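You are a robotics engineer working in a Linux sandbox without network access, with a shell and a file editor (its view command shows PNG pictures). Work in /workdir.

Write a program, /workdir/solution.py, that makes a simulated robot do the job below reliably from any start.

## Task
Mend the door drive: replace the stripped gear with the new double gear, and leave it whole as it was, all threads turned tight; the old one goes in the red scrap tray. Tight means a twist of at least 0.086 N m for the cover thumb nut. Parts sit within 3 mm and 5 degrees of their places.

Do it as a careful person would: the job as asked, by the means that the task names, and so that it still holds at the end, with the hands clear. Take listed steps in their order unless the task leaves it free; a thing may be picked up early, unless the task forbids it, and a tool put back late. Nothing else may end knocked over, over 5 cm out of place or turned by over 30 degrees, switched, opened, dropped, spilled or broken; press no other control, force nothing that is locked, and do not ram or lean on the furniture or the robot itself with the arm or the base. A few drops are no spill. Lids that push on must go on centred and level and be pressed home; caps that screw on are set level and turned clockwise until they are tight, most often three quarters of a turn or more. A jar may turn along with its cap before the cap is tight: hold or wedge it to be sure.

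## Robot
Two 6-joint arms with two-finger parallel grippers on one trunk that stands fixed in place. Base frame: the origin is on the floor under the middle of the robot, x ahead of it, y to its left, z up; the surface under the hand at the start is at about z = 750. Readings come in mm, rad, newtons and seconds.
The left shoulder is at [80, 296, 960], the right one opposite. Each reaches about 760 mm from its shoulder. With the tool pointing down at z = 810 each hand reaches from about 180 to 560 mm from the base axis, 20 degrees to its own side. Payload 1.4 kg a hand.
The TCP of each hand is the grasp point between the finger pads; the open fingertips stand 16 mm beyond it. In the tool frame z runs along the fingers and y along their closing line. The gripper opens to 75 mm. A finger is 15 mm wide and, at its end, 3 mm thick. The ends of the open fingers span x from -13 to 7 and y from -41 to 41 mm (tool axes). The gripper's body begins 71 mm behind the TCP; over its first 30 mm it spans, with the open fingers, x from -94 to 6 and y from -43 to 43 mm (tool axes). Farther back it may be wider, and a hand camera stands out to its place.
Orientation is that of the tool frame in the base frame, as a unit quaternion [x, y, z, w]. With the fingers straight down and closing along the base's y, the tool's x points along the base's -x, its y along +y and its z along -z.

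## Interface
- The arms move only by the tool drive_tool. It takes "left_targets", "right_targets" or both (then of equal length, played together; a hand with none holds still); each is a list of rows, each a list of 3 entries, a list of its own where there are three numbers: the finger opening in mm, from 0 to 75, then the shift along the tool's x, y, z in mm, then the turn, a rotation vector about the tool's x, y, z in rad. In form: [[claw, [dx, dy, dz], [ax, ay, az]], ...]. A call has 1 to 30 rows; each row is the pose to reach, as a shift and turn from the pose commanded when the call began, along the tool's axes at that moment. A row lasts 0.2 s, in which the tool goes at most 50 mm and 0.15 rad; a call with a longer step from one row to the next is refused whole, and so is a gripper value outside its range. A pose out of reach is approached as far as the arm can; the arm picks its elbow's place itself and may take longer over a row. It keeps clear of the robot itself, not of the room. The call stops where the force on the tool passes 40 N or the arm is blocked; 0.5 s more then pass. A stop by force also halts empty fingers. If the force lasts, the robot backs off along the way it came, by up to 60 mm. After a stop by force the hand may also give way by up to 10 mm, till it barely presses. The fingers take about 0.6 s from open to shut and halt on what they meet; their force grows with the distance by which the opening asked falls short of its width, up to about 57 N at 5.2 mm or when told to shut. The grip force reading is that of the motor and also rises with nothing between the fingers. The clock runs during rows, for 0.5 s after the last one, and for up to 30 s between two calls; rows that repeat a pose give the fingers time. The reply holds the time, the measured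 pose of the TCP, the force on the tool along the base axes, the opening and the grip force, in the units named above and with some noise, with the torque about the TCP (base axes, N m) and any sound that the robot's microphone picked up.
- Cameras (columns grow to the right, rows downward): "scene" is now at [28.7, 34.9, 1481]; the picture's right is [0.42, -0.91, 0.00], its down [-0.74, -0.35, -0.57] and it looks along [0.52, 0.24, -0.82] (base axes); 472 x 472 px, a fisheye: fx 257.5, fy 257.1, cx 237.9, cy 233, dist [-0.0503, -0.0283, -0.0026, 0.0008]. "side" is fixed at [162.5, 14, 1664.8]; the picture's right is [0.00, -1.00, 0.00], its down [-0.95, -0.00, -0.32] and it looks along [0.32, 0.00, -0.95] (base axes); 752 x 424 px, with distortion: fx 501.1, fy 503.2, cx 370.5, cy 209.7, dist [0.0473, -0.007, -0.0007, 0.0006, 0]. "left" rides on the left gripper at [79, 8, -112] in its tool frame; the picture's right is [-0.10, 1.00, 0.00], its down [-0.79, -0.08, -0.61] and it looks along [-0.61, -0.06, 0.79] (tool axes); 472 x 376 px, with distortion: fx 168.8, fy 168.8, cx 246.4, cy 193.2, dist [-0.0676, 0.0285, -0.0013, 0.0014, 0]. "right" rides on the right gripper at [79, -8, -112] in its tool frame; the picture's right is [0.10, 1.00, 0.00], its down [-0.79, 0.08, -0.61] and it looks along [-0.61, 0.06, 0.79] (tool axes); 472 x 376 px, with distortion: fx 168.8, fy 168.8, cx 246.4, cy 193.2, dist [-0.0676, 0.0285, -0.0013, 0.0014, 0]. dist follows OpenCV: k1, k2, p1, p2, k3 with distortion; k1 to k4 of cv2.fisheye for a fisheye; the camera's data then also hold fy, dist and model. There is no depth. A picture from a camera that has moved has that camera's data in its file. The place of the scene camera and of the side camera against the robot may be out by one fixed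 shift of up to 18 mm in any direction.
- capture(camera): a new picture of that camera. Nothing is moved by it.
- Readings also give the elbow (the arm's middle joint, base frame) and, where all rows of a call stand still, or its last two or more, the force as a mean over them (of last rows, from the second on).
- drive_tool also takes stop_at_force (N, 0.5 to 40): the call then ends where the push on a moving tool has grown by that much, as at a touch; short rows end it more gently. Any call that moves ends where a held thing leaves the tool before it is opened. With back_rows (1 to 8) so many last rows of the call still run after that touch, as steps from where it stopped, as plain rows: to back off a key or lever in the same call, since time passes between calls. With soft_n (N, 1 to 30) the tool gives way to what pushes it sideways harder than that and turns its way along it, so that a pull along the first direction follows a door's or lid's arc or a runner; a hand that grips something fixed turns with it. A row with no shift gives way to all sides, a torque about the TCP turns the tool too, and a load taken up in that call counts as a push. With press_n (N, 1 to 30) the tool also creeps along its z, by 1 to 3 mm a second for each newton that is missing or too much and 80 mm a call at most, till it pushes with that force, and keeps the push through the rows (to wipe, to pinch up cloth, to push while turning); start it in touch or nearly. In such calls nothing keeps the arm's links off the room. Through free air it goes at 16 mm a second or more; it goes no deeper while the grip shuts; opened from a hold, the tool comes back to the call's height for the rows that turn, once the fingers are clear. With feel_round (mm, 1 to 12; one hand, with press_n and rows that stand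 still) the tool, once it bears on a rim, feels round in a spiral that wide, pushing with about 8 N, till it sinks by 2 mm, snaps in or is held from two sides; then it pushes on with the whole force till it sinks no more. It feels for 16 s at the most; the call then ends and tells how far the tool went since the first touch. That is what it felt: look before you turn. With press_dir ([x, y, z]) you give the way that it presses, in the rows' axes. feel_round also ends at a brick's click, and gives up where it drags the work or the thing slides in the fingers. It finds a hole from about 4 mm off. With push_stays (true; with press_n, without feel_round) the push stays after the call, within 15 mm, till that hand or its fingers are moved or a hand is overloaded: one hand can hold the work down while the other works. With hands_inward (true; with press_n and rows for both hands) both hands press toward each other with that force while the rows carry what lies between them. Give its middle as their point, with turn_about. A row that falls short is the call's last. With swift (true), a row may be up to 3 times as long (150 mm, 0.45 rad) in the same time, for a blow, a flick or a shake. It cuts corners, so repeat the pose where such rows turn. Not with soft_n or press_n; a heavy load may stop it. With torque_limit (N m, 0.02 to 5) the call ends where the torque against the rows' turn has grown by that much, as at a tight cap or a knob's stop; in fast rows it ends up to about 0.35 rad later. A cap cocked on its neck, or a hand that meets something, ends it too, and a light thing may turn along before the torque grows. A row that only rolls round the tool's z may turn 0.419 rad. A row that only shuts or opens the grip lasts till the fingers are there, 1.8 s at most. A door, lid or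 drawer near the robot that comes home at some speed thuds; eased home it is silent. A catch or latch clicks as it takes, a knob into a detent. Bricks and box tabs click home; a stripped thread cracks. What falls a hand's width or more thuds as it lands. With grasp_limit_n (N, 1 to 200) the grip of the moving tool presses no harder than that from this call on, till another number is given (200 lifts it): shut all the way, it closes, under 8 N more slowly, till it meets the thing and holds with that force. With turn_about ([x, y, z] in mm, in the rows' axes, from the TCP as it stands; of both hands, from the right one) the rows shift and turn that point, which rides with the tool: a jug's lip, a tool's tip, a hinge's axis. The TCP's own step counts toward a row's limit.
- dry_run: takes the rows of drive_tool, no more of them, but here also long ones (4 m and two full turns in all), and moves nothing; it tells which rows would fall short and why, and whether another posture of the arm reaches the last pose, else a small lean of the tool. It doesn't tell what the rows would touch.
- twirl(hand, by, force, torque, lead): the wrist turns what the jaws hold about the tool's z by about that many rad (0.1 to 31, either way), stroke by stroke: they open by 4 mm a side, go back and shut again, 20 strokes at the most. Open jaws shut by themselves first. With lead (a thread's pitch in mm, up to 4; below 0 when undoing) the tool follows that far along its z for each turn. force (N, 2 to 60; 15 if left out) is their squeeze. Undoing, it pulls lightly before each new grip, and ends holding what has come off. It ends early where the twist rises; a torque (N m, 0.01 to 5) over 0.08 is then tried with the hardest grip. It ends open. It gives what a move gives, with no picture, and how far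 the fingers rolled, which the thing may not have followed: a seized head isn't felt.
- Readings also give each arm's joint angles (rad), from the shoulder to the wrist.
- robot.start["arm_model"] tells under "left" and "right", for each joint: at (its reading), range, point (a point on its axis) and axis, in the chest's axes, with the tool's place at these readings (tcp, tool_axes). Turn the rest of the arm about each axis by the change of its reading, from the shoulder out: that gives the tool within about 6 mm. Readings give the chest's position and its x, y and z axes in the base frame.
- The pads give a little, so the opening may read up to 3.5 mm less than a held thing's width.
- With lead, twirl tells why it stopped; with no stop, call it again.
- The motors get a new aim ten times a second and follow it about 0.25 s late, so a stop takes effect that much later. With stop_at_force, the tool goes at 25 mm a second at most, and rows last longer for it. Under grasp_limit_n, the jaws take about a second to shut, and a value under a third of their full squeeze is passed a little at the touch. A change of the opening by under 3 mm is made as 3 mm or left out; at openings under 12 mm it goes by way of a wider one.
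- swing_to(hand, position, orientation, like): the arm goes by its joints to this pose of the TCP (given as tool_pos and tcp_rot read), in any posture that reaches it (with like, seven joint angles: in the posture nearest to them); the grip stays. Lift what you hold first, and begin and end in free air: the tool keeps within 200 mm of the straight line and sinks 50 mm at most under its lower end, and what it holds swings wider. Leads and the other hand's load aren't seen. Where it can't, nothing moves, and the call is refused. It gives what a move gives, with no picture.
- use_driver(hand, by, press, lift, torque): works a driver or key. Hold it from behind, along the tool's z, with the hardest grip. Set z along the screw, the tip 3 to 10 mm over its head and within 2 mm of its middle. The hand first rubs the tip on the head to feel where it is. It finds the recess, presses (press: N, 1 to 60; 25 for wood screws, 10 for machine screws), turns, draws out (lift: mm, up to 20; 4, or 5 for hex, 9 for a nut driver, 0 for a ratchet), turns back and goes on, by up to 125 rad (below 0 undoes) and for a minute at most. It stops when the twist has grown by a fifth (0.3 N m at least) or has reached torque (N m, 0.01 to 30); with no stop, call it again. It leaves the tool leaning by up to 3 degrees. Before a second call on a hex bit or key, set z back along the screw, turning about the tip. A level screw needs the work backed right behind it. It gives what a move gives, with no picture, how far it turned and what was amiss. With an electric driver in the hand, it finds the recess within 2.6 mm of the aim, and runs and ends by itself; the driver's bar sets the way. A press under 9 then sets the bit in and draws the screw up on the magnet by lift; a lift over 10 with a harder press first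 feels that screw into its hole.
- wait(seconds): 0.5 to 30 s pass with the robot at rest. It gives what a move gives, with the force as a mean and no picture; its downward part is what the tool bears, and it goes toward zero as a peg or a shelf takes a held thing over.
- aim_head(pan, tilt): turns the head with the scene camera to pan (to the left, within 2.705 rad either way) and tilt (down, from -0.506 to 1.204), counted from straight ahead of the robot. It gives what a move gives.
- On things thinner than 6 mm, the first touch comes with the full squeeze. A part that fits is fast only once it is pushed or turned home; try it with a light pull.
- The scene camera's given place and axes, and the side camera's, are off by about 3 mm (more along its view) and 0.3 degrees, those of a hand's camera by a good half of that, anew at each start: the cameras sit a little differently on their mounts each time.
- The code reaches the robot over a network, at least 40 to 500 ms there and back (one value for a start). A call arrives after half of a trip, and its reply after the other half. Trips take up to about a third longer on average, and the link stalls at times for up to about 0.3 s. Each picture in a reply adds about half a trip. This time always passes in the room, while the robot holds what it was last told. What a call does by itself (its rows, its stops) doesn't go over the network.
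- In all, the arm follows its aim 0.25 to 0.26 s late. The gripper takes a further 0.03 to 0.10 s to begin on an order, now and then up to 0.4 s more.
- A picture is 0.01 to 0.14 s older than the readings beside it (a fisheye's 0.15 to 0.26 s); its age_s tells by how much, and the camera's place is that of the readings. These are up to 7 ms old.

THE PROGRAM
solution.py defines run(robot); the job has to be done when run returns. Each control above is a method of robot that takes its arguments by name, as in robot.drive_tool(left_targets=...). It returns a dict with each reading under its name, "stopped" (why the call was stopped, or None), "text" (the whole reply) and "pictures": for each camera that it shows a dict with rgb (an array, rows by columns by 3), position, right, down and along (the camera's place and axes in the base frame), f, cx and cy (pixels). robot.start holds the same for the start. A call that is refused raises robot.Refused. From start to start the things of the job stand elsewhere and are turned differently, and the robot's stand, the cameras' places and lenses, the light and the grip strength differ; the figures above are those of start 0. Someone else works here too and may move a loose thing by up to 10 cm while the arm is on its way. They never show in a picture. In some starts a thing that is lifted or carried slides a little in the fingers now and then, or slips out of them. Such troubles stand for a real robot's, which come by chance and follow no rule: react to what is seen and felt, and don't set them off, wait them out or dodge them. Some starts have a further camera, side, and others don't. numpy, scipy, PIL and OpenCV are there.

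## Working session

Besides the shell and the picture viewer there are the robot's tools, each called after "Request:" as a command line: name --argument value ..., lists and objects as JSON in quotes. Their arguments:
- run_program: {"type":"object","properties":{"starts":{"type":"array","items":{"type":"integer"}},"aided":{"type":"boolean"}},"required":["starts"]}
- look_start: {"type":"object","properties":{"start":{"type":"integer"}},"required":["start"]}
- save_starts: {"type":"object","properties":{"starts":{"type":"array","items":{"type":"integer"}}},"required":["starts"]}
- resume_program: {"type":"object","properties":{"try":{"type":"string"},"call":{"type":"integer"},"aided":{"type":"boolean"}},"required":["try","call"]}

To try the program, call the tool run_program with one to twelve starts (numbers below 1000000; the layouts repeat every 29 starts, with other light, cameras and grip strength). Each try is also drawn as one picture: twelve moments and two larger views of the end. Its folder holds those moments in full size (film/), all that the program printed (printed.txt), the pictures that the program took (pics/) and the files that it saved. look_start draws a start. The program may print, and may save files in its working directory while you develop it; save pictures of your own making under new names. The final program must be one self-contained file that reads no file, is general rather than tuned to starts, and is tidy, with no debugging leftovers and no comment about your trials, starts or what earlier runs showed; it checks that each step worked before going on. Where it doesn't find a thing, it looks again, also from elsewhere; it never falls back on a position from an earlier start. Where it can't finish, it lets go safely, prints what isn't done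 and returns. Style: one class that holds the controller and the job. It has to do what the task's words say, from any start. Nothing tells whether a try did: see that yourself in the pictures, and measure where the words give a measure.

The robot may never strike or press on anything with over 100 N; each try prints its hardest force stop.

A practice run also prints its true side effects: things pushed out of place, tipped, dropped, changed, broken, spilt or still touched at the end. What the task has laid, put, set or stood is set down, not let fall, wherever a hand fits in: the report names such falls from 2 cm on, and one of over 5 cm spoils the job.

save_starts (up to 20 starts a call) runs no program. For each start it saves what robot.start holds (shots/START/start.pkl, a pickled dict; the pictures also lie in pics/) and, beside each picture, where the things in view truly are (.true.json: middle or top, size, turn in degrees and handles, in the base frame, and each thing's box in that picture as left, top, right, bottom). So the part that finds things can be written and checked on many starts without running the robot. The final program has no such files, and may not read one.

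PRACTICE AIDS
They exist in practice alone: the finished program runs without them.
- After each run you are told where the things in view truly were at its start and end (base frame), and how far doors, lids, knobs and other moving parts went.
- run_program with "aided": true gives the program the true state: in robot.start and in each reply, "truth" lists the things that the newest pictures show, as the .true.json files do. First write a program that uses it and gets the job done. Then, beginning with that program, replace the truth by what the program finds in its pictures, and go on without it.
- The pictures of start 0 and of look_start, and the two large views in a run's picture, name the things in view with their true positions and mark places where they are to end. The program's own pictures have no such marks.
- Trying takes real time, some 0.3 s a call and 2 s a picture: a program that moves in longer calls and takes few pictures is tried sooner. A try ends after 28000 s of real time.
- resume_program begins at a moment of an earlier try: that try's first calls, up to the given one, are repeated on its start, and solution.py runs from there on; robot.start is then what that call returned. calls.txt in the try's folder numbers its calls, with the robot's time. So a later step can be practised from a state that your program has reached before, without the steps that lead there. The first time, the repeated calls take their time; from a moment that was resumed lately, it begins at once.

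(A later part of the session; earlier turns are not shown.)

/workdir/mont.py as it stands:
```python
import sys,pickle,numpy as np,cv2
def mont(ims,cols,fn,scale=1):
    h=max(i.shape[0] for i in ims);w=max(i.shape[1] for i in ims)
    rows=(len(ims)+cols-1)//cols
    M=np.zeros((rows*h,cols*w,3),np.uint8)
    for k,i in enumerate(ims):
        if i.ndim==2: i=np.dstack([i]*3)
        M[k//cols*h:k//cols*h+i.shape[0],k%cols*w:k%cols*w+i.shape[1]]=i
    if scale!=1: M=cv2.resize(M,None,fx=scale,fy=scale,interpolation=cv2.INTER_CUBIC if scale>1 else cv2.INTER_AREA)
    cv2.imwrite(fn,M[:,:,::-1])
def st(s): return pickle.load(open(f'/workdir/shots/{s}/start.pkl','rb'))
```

```bash
cd /workdir/dev; wc -l job.py; sed -n 1,420p job.py
```

```text
1441 job.py
"""Mends the door drive: nut, cover and gears off, the new double gear in, all back on, the old gear into the tray.

The arms are soft and their readings are off by degrees, so every hand picture is fitted to the outlines of
the board and the drive. That gives the hand's true pose. All poses are in the board's frame: the origin is on
its top, x runs along it and y away from the robot. Lengths are in mm, angles in rad.
"""
from types import SimpleNamespace

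import cv2
import numpy as np
from scipy.spatial.transform import Rotation

UP = np.array([0.0, 0.0, 1.0])
BOARD_TOP = 758.0
JOINTS = [0, 1, 3, 4, 5, 6]
JOINT_FRICTION = np.array([0.005, 0.015, 0.010, 0.008, 0.005, 0.006])
BEND_RANGE = np.array([1.0, 0.7, 0.7, 0.7, 0.7, 2.5])
LEANS = np.radians([12, 19, 26, 33, 40, 6, 0])
MOST_LEAN = 0.39
# The straighter the elbow, the larger the force that the joints' friction reads as.
LEAST_ELBOW, EASY_ELBOW = 0.38, 0.65
STUD_TOP = 76.0
THREAD_PITCH, THREAD_LENGTH = 0.8, 4.5
TWIST = 0.1
# Where parts are laid aside if there is room, from the drive's middle.
NUT_PLACE, GEAR_PLACE, COVER_PLACE, HAND_OVER_PLACE = (-140, -10), (-135, 50), (10, -105), (-125, -90)


def block(x, y, low, high):
    return np.array([[i * x, j * y, z] for i in (-1, 1) for j in (-1, 1) for z in (low, high)], float)


def drum(radius, low, high):
    return np.array([[radius * np.cos(a), radius * np.sin(a), z]
                     for a in np.arange(24) * np.pi / 12 for z in (low, high)])


# A thing's shape is a list of convex solids; where pictures show less of the first one, `faces` holds that.
# A part also has: its seat on the drive, its height when it rests on the tip of its shaft, how far it sinks at
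# least once it is on the shaft, where on it the fingers go, how much deeper when it lies loose, how wide it is there,
# and the opening and the squeeze.
DOUBLE_GEAR = dict(shape=[drum(21.2, 0, 5), drum(7.5, 5, 12), drum(6, 12, 25)], faces=[drum(21.5, 1.8, 5)], radius=21,
                   seat=(-25, 0, 36), perch=62.0, sink=5, grip=20, width=11.7, claw=32, squeeze=57)
THINGS = {
    "board": dict(shape=[block(300, 128, -0.01, 0)], colour="green"),
    "drive": dict(shape=[block(85.8, 42, 0, 8.7), block(68, 27, 8, 32), block(63.5, 22.5, 32, 35.3)]),
    "works": dict(shape=[drum(8, 36, 48) - [51, 0, 0], drum(2, 36, 62) - [25, 0, 0], drum(3, 36, 77),
                         drum(8, 36, 48) + [24, 0, 0], block(10, 10, 8, 32) - [45, 33, 0]], seat=(0, 0, 0)),
    "tray": dict(shape=[block(48, 43, 0, 18)], colour="red"),
    "cover": dict(shape=[block(68, 27, 0, 34)], faces=[block(68, 27, 33.9, 34)], colour="blue",
                  seat=(0, 0, 33), perch=46.0, sink=5, grip=19, width=54, claw=75, squeeze=26),
    "nut": dict(shape=[drum(8.9, 0, 13)], faces=[drum(8.9, 12.9, 13)], radius=9, shades=("light", "dark"),
                seat=(0, 0, 67), perch=STUD_TOP, sink=3.2, grip=10, dip=1.5, width=16.7, claw=38, squeeze=30),
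    "output gear": dict(shape=[drum(18.9, 0, 5), drum(6, 5, 18)], faces=[drum(18.9, 2.4, 5)], radius=19, shades=("dark",),
                        seat=(0, 0, 43), perch=STUD_TOP, sink=5, grip=14, dip=1.5, width=12, claw=32, squeeze=57),
    "old gear": dict(DOUBLE_GEAR, faces=[drum(21.2, 1.8, 5)], dip=-1.5, shades=("tan",)),
    "new gear": dict(DOUBLE_GEAR, shades=("light",)),
}
# The robot's own base and shoulders, from the point under its middle at the board's height.
BODY = [block(160, 400, 0, 105)] + [block(50, 50, 105, 280) + [80, y, 0] for y in (-296, 296)]


class Trouble(Exception):
    """A step can't be done."""


class Dropped(Trouble):
    """A part has left the fingers."""


class OutOfReach(Trouble):
    """A hand can't get at a part."""


# ---------------------------------------------------------------- geometry

def turn(vector):
    return cv2.Rodrigues(np.asarray(vector, float))[0]


def turn_of(matrix):
    return Rotation.from_matrix(matrix).as_rotvec()


def spin(yaw):
    return turn([0, 0, yaw])


def yaw_of(matrix):
    return np.arctan2(matrix[1, 0], matrix[0, 0])


def wrap(angle, period=2 * np.pi):
    return (angle + period / 2) % period - period / 2


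def hand_axes(heading, lean):
    """Tool axes with the camera looking along `heading` and the fingers leaning that way."""
    return spin(heading) @ turn([0, -lean, 0]) @ np.diag([-1.0, 1.0, -1.0])


def heading_of(tool):
    return np.arctan2(-tool[0, 1], tool[1, 1])


def lean_of(tool):
    return np.arccos(np.clip(-tool[2, 2], -1, 1))


def make_thing(name):
    thing = SimpleNamespace(name=name, p=None, R=np.eye(3), faces=THINGS[name]["shape"], colour="plain", radius=0,
                            dip=0.0, lean=LEANS[0], mounted=False, rise=0.0)
    vars(thing).update(THINGS[name])
    thing.girth = cv2.arcLength(cv2.convexHull(thing.shape[0][:, :2].astype(np.float32)), True)
    return thing


def placed(thing, solids=None):
    return [solid @ thing.R.T + thing.p for solid in solids or thing.shape]


def lattice(xs, ys, zs):
    return np.stack(np.meshgrid(xs, ys, zs), -1).reshape(-1, 3).astype(float)


def finger_points(opening, side):
    """Points on one finger, in the tool's frame."""
    z = np.array([17, 5, -8, -20, -44, -68])
    back, thick = np.interp(-z, [-17, 68], [-13, -70]), np.interp(-z, [-17, 20, 68], [4, 16, 30])
    return np.concatenate([lattice([b, b / 2, 8], side * (opening / 2 + np.array([0, t])), [h])
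                           for h, b, t in zip(z, back, thick)])


def hand_points(opening):
    """Points on the fingers, the gripper's body and its camera, in the tool's frame."""
    return np.concatenate([finger_points(opening, -1), finger_points(opening, 1),
                           lattice(np.linspace(-94, 20, 6), np.linspace(-44, 44, 5), [-71]),
                           lattice([55, 79, 103], [-30, 0, 30], [-90, -125])])


def gap(points, thing):
    """How far the points stay from the boxes round a thing's solids."""
    local = (points - thing.p) @ thing.R
    return min(np.linalg.norm(np.maximum(0, np.maximum(s.min(0) - local, local - s.max(0))), axis=-1).min()
               for s in thing.shape)


# ---------------------------------------------------------------- kinematics

def forward(arm, q):
    """Tool position, tool axes and Jacobian at the joint angles q."""
    R, t, points, axes = np.eye(3), np.zeros(3), [], []
    for point, axis, angle in zip(arm.points, arm.axes, q - arm.zero):
        points.append(R @ point + t)
        axes.append(R @ axis)
        Q = turn(axis * angle)
        t, R = t + R @ (point - Q @ point), R @ Q
    p = R @ arm.tcp + t
    return p, R @ arm.tool, np.hstack([np.cross(axes, p - np.array(points)), axes]).T


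def inverse(arm, p, R, q, limits=(-9, 9)):
    """Joint angles near q that give the pose, and by how much they miss it. At a limit the tool's lean gives."""
    weight = np.array([1, 1, 1, 80, 80, 80.0])
    q = np.clip(q, *limits)
    for _ in range(30):
        at, axes, J = forward(arm, q)
        miss, J = np.r_[p - at, turn_of(R @ axes.T)] * weight, J * weight[:, None]
        free = np.ones(6, bool)
        for _ in range(3):
            step = np.linalg.solve((J * free).T @ (J * free) + 2 * np.eye(6), (J * free).T @ miss)
            free &= ~((q <= limits[0]) & (step < 0) | (q >= limits[1]) & (step > 0))
        if np.abs(step).max() < 1e-5:
            break
        q = np.clip(q + step * min(1, 0.3 / np.abs(step).max()), *limits)
    return q, np.abs(miss).max()


def likeness(postures, others):
    return np.exp(-0.5 * (((postures[..., None, :] - others) / BEND_RANGE) ** 2).sum(-1))


def bend(arm, q):
    """The shift and the turn by which the tool is off at the readings q, by the pictures so far, as the arm points."""
    return (arm.bend_mean + likeness(q, arm.postures) @ arm.bend_weights
            + arm.bend_rest * np.exp(-0.5 * (((q - arm.bend_at) / BEND_RANGE / 0.25) ** 2).sum()))


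def learn_bend(arm, p, R, lasting):
    """Take in the pose that the tool is seen to have; one that isn't lasting counts until the next one."""
    at, axes, _ = forward(arm, arm.q)
    offset = (np.array([p - at, turn_of(R @ axes.T)]) @ spin(radial(arm, at))).ravel()
    if lasting:
        arm.postures, arm.offsets = np.vstack([arm.postures, arm.q]), np.vstack([arm.offsets, offset])
        arm.bend_mean = arm.offsets.mean(0)
        arm.bend_weights = np.linalg.solve(likeness(arm.postures, arm.postures) + 0.04 * np.eye(len(arm.postures)),
                                           arm.offsets - arm.bend_mean)
    arm.bend_at = arm.q
    arm.bend_rest = arm.bend_rest + offset - bend(arm, arm.q)


def true_pose(arm, q):
    p, R, _ = forward(arm, q)
    shift, tilt = bend(arm, q).reshape(2, 3) @ spin(radial(arm, p)).T
    return p + shift, turn(tilt) @ R


def solve(arm, p, R, q, margin=0.0, elbow=0.0):
    """Joint readings near q at which the tool truly has the pose, and by how much they miss it."""
    limits = arm.limits + [[margin], [-margin]]
    limits[0, 2] = max(limits[0, 2], elbow)
    for _ in range(2):
        shift, tilt = bend(arm, q).reshape(2, 3) @ spin(radial(arm, forward(arm, q)[0])).T
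        q, miss = inverse(arm, p - shift, turn(-tilt) @ R, q, limits)
    return q, miss


def radial(arm, p):
    """The heading that points from the arm's shoulder to p."""
    return np.arctan2(*(p - arm.points[0])[1::-1])


def posture(arm, p, R, margin=0.0):
    """As `solve`, for a pose anywhere."""
    q = inverse(arm, p, hand_axes(radial(arm, p), LEANS[1]), arm.zero, arm.limits)[0]
    return solve(arm, p, R, q, margin)


def off_body(arm, q):
    """How far the hand stays from the robot's own body at the readings q."""
    p, R, _ = forward(arm, q)
    return gap(hand_points(75) @ R.T + p, arm.body)


def reaches(arm, p, R, margin=0.04):
    q, miss = posture(arm, p, R, margin)
    return miss < 0.3 and off_body(arm, q) > 8


# ---------------------------------------------------------------- pictures

def balanced(rgb):
    """The picture with its colour cast taken out, by the board's green."""
    r, g, b = np.moveaxis(cv2.blur(rgb, (5, 5))[::2, ::2] + 1, -1, 0)
    board = (g > 1.2 * r) & (g < 1.8 * r) & (g > 1.08 * b) & (g > 80) & (g < 235)
    if board.sum() < 200:
        return rgb
    return rgb * np.float32([np.median((g / r)[board]) / 1.5, 1, np.median((g / b)[board]) / 1.25]).clip(0.9, 1.1)


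def make_view(picture):
    """A picture with its camera and, for each colour, a map of where it is and one whose edges are sharp."""
    rgb = balanced(picture["rgb"].astype(np.float32))
    soft = cv2.GaussianBlur(rgb, (0, 0), 0.8) + 6
    log, (r, g, b) = np.log(soft), np.moveaxis(soft, -1, 0)
    gr, gb = log[..., 1] - log[..., 0], log[..., 1] - log[..., 2]
    green = (np.minimum(g - r, 2.2 * (g - b)) / np.minimum(g, 120) / 0.16 - 0.6).clip(0, 1)
    light = np.minimum((g / cv2.dilate(g, np.ones((9, 9))) - 0.45) / 0.3, (0.75 - gr) / 0.15).clip(0, 1)
    blue = np.minimum((gr - gb - 0.25) / 0.2, (0.02 - gb) / 0.1).clip(0, 1)
    red = np.minimum((-gr - 0.35) / 0.2, (0.55 - gb) / 0.2).clip(0, 1)
    axes = np.array([picture["right"], picture["down"], picture["along"]]).T
    return SimpleNamespace(
        rgb=rgb, log=log, green=(green * light, rgb[..., 1] / 2), plain=(1 - green, rgb @ np.float32([0.62, -1, 0.38])),
        blue=(blue, rgb[..., 2] - rgb[..., 1]), red=(red, rgb[..., 0] - rgb[..., 1]), free=np.ones(g.shape, np.uint8),
        p=np.array(picture["position"], float), R=Rotation.from_matrix(axes).as_matrix(),
        f=np.array([picture["f"], picture.get("fy", picture["f"])]), c=np.array([picture["cx"], picture["cy"]]),
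        dist=np.array(picture.get("dist", np.zeros(5)), float), fisheye=picture.get("model") == "fisheye")


def project(view, points):
    X, k = (np.asarray(points, float) - view.p) @ view.R, view.dist
    if view.fisheye:
        r = np.hypot(X[..., 0], X[..., 1]) + 1e-9
        a = np.arctan2(r, X[..., 2])
        gain = a * (1 + k[0] * a ** 2 + k[1] * a ** 4 + k[2] * a ** 6 + k[3] * a ** 8) / r
        u, unseen = X[..., :2] * gain[..., None], a > 1.1
    else:
        z = np.maximum(X[..., 2], 1e-3)
        x, y = X[..., 0] / z, X[..., 1] / z
        r2 = x * x + y * y
        gain = 1 + r2 * (k[0] + r2 * (k[1] + r2 * k[4]))
        u = np.stack([x * gain + 2 * k[2] * x * y + k[3] * (r2 + 2 * x * x),
                      y * gain + k[2] * (r2 + 2 * y * y) + 2 * k[3] * x * y], -1)
        unseen = r2 > 4
    return np.where(unseen[..., None], 20.0, u) * view.f + view.c


def sample(image, pixels):
    grid = pixels.reshape(len(pixels), -1, 2).astype(np.float32)
    values = cv2.remap(image, grid[..., 0], grid[..., 1], cv2.INTER_CUBIC, borderMode=cv2.BORDER_REPLICATE)
    return values.reshape(pixels.shape[:-1] + image.shape[2:])


def in_sight(view, pixels):
    h, w = view.free.shape
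    i = np.clip(pixels.round().astype(int), 0, [w - 1, h - 1])
    return (pixels > 3).all(-1) & (pixels < [w - 4, h - 4]).all(-1) & (view.free[i[..., 1], i[..., 0]] > 0)


def mask_out(view, points):
    pixels = project(view, points)
    pixels = pixels[np.abs(pixels).max(1) < 2000]
    if len(pixels) > 2:
        cv2.fillConvexPoly(view.free, cv2.convexHull(pixels.round().astype(np.int32)), 0)


def plan(view, colour, xs, ys, z):
    """A colour's map as if seen from straight above at height z: the points, the map and what is in sight."""
    points = lattice(xs, ys, [z]).reshape(len(ys), len(xs), 3)
    pixels = project(view, points)
    seen = in_sight(view, pixels)
    return points, sample(getattr(view, colour)[0], pixels).clip(0, 1) * seen, seen


def shadow(eye, points):
    """Where the points appear on the plane z = 0, as seen from `eye`."""
    return eye[:2] + (points[..., :2] - eye[:2]) * eye[2] / np.maximum(eye[2] - points[..., 2:], 1)


def hull(eye, solid):
    """The corners of a convex solid that make up its outline, anticlockwise."""
    return solid[cv2.convexHull(shadow(eye, solid).astype(np.float32), returnPoints=False)[:, 0]]


def clearance(eye, points, solid):
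    """How far outside the solid's outline the points appear."""
    corners = shadow(eye, hull(eye, solid))
    sides = np.roll(corners, -1, 0) - corners
    normals = sides[:, ::-1] * [1, -1] / (np.linalg.norm(sides, axis=1, keepdims=True) + 1e-9)
    return (shadow(eye, points) @ normals.T - (corners * normals).sum(1)).max(-1)


def outline(view, thing, others, step, faces=False):
    """Points and tangents along a thing's outline, where it is in sight and no other thing is in line with it."""
    solids, parts = placed(thing, thing.faces if faces else thing.shape), []
    rivals = [(solid, 1) for solid in solids + placed(thing)[len(solids):]]
    rivals += [(solid, 3) for other in others for solid in placed(other)]
    for solid in solids:
        corners = hull(view.p, solid)
        corners = np.vstack([corners, corners[:1]])
        run = np.r_[0, np.cumsum(np.linalg.norm(np.diff(shadow(view.p, corners), axis=0), axis=1))]
        at = np.arange(step / 2, run[-1], step)
        a, b = (np.column_stack([np.interp(at + s, run, column) for column in corners.T]) for s in (-0.2, 0.2))
        keep = in_sight(view, project(view, a))
        for rival, margin in rivals:
            if rival is not solid:
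                keep &= clearance(view.p, a, rival) > margin
        parts.append(np.stack([(a + b) / 2, b - a], 1)[keep])
    return np.concatenate(parts)


def edge_frames(view, edges):
    u = project(view, edges[:, 0])
    t = project(view, edges[:, 0] + edges[:, 1]) - u
    t /= np.linalg.norm(t, axis=1, keepdims=True) + 1e-9
    return u, t, t[:, ::-1] * [-1, 1]


def find_edges(view, edges, colour, reach):
    """Where the colour falls off across the model's edges: their points, and the pixels and normals found."""
    if not len(edges):
        return np.zeros((0, 3)), np.zeros((0, 2)), np.zeros((0, 2))
    inside, sharp = getattr(view, colour)
    u, t, n = edge_frames(view, edges)
    s = np.arange(-reach - 1.5, reach + 1.51, 0.5)
    profiles = [sample(image, u[:, None] + s[:, None] * n[:, None]) for image in (inside, sharp)]
    fall, drop = (profile[:, :-6] - profile[:, 6:] for profile in profiles)
    fall, s = fall * (drop > 3), s[3:-3]
    best = np.argmax(fall * (1 - 0.3 * np.abs(s) / reach), 1)
    e, s = u + s[best, None] * n, np.arange(-2.5, 2.51, 0.5)
    for _ in range(3):
        line = e[:, None] + s[:, None] * n[:, None]
        profile = sum(sample(sharp, line + k * t[:, None]) for k in (-1, 0, 1)) / 3
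        slope = np.maximum(-np.diff(profile), 0) ** 2 + 1e-9
        e = e + (slope @ (s[1:] - 0.25) / slope.sum(1))[:, None] * n
    found = (fall[np.arange(len(u)), best] > 0.45) & (profile[:, :2].mean(1) - profile[:, -2:].mean(1) > 5)
    found &= in_sight(view, e)
    return edges[found, 0], e[found], n[found]


def fit(residual, x, steps, stiffness, scale):
    """Robust Gauss-Newton fit from x, drawn towards zero; gives the solution and its residuals."""
    stiffness = np.diag(stiffness)
    for _ in range(4):
        r = residual(x)
        J = np.array([(residual(x + d) - r) / d.sum() for d in np.diag(steps)]).T
        w = 1 / (1 + (r / scale) ** 2)
        x = x - np.linalg.solve(J.T @ (J * w[:, None]) + stiffness, J.T @ (w * r) + stiffness @ x)
    return x, residual(x)


def centre_on_bore(view, cover):
    """Shift the cover along its length onto the dark spot of its bore."""
    xs = np.arange(-16, 16.1, 0.25)
    centres = lattice(xs, [0], [cover.shape[0][:, 2].max()]) @ cover.R.T + cover.p
    inner, outer = (sample(view.log[..., 2], project(view, centres[:, None] + drum(radius, 0, 0))).mean(1)
                    for radius in (1.5, 5))
    weights = np.maximum(outer - inner - 0.6 * (outer - inner).max(), 0)
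    if (outer - inner).max() > 0.15:
        cover.p = cover.p + cover.R[:, 0] * (weights @ xs / weights.sum())


def fit_thing(view, thing, others, firmness=0.1, least=25):
    """Shift and turn a thing until its outline lies on the picture's edges; gives the share of it that does.

    From near by, the outline's size also tells the height; `firmness` draws that towards the height it had.
    A shorter stretch of outline in sight than `least` lowers the share.
    """
    p, R, x = thing.p, thing.R, np.zeros(4)
    near, step = np.linalg.norm(view.p - p) < 230, 1.5 if thing.radius else 4
    for reach, scale in ((8, 3), (4, 1.5), (2, 0.8), (2, 0.6)):
        edges = outline(view, thing, others, step, near or thing.radius)
        if thing.radius:
            edges = edges[clearance(view.p, edges[:, 0], THINGS["board"]["shape"][0]) < -3]
        else:
            edges = edges[clearance(view.p, edges[:, 0], placed(thing)[0]) > -1.5]
        points, e, n = find_edges(view, edges, thing.colour, reach)
        if len(points) < 8:
            return 0
        local = (points - thing.p) @ thing.R
```

```bash
cd /workdir/dev; cat mock.py; cat mk.sh
```

```text
import sys,time,traceback;sys.path.insert(0,'/workdir/dev');sys.path.insert(0,'/workdir')
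from job import *
from mont import st
from t_scene import truth
np.set_printoptions(precision=1,suppress=True,linewidth=200)
import os
PITCH=float(os.environ.get('PITCH',0))
class Robot:
    class Refused(Exception): pass
    def __init__(s,n):
        s.start=st(n);s.t=0;s.calls=0;s.short=[];s.minroom={}
    def reply(s):
        r={'stopped':None,'text':''}
        for a in (s.c.left,s.c.right):
            q=s.q[a.name];p,R,_=forward(a,q);j=np.zeros(7);j[JOINTS]=q
            r[a.name+'_tool_pos']=s.c.frame@p+s.c.origin;r[a.name+'_tcp_rot']=Rotation.from_matrix(s.c.frame@R).as_quat();r[a.name+'_joint angles']=j
            r[a.name+'_opening']=s.op[a.name];r[a.name+'_ft_torque']=np.array([0,0,s.c.tq]);r[a.name+'_contact_force']=np.array([0,0,10.*(a.held is not None and (p+R@a.hold[0])[2]<0)])
        return r
    def drive_tool(s,**k):
        s.calls+=1
        for a in (s.c.left,s.c.right):
            rows=k.get(a.name+'_targets')
            if not rows: continue
            assert 1<=len(rows)<=30
            p0,R0,_=forward(a,s.q[a.name]);ld,lr=np.zeros(3),np.eye(3)
            for claw,d,r in rows:
                assert 0<=claw<=75 and np.linalg.norm(d-ld)<50 and np.linalg.norm(turn_of(turn(r)@lr.T))<.15,(claw,d-ld,np.linalg.norm(turn_of(turn(r)@lr.T)))
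                ld,lr=np.array(d),turn(r)
                s.q[a.name],miss=inverse(a,p0+R0@d,R0@turn(r),s.q[a.name],a.limits+[[-.04],[.04]])
                if miss>1: s.short.append((s.c.step,round(miss,1)))
                s.op[a.name]=claw if claw else s.c.width
                if s.c.board.p is not None:
                    p,R,_=forward(a,s.q[a.name]);pts=hand_points(s.op[a.name])@R.T+p
                    for t in s.c.known(a.held,s.c.target):
                        g=gap(pts,t) if t.name!='board' else pts[:,2].min()
                        key=(s.c.step[:18],t.name);s.minroom[key]=min(s.minroom.get(key,99),g)
                    key=(s.c.step[:18],'leaflet');s.minroom[key]=min(s.minroom.get(key,99),.8*(140+.7*pts[:,2]-pts[:,1]).min())
            s.t+=.2*len(rows)+.8
        return s.reply()
    def wait(s,seconds): s.t+=seconds+.6;return s.reply()
    def aim_head(s,**k): pass
class Mock(Mender):
    tq=0;width=0;step='';target=None
    def __init__(c,n):
        r=Robot(n);r.c=c;super().__init__(r);r.q={a.name:a.q for a in(c.left,c.right)};r.op={'left':75,'right':75}
        T=truth(n);b=T['drive board'];c.B=(np.array(b['centre'])+[0,0,4-758],spin(np.radians(b['yaw'])))
        c.true={'tray':np.array([205,62,0.]),'new gear':((np.array(T['double gear']['centre'])-b['centre'])@c.B[1])*[1,1,0]};c.notes=[]
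    def find_work(c):
        for arm in (c.right,c.left): c.follow(arm,c.line(arm,arm.q,*true_pose(arm,arm.park),40))
        c.move_frame(*c.B);c.board.p=np.zeros(3);c.drive.p=np.array([0,30,0.])
        for t in (c.things['works'],c.old_gear,c.output_gear,c.cover,c.nut): t.mounted=True
        for a in(c.left,c.right): a.bend_mean=np.array([-8*abs(PITCH)/.13,0,0,0,PITCH,0])
        c.carry_along();c.tray.p=c.true['tray'];c.new_gear.p=c.true['new gear']
    def look(c,arm,in_touch=False): c.robot.t+=.2;c.carry_along();return SimpleNamespace(placed=True)
    def head_view(c): return SimpleNamespace()
    def snap(c,arm): return SimpleNamespace()
    def take_stock(c): pass
    def gear_in_tray(c): return True
    def gauge_hold(c,*a): return np.zeros(3)
    def spot(c,view,thing,*a,**k): return True
    def check_hold(c,*a,**k): return True
    def squeeze(c,arm,f): c.width=c.target.width;super().squeeze(arm,f)
    def close_in(c,arm,thing,R):
        c.target=thing;c.notes.append('%s h%.1f l%.0f'%(thing.name[:3],heading_of(R),np.degrees(np.arccos(-R[2,2]))));return super().close_in(arm,thing,R)
    def set_down(c,arm,place,yaw,*a): c.notes.append('@%.0f,%.0f'%tuple(place[:2]));return super().set_down(arm,place,yaw,*a)
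    def turn_nut(c,arm,b,*x,**k):
        if c.step.startswith('screw') and c.turns<0: c.tq=.25
        return super().turn_nut(arm,b,*x,**k)
    def rise(c,arm,by):
        if by==10 and c.turns<6: by=0.01
        return super().rise(arm,by)
    def nut_is_free(c,arm): return c.turns>6
    def steps(c):
        def w(n,f):
            def g(): c.step=n;f()
            return g
        return [(n,w(n,f)) for n,f in super().steps()]
if __name__=='__main__':
    import io,contextlib
    for n in map(int,sys.argv[1:]):
        t0=time.time();c=Mock(n);o=io.StringIO()
        with contextlib.redirect_stdout(o):
            try: c.run()
            except Exception: print('Stopped',traceback.format_exc())
        r=c.robot;txt=o.getvalue()
        print(n,'t %.0f calls %d cpu %.0f'%(r.t,r.calls,time.time()-t0),'new',c.true['new gear'][:2],' '.join(c.notes))
        if 'Stopped' in txt: print('   ',txt[txt.index('Stopped'):][:1500])
        if r.short: print('    short',{k:max(m for a,m in r.short if a==k) for k,_ in r.short})
        print('    room',{k:round(float(v),1) for k,v in r.minroom.items() if v<6 and k[1] not in('board','works','drive') and not(k[0] in('take off the nut','screw the nut tigh','take off the cover','fit the cover') and k[1] in('cover','old gear','output gear','new gear') and c.things[k[1]].mounted)},flush=True)
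export OMP_NUM_THREADS=1 OPENBLAS_NUM_THREADS=1; a=$1;b=$2;shift;shift
PITCH=$a python mock.py "$@" > /tmp/m1.txt 2>&1 &
PITCH=$b python mock.py "$@" > /tmp/m2.txt 2>&1; wait
for f in 1 2; do grep -v "^    room\|^Not done\|^$" /tmp/m$f.txt | sed -E 's/ calls [0-9]+ cpu [0-9]+//; s/np.float64//g; s/ h-?0.0//g; s/ new \[[^]]*\]//' | cut -c1-260; echo; done
```

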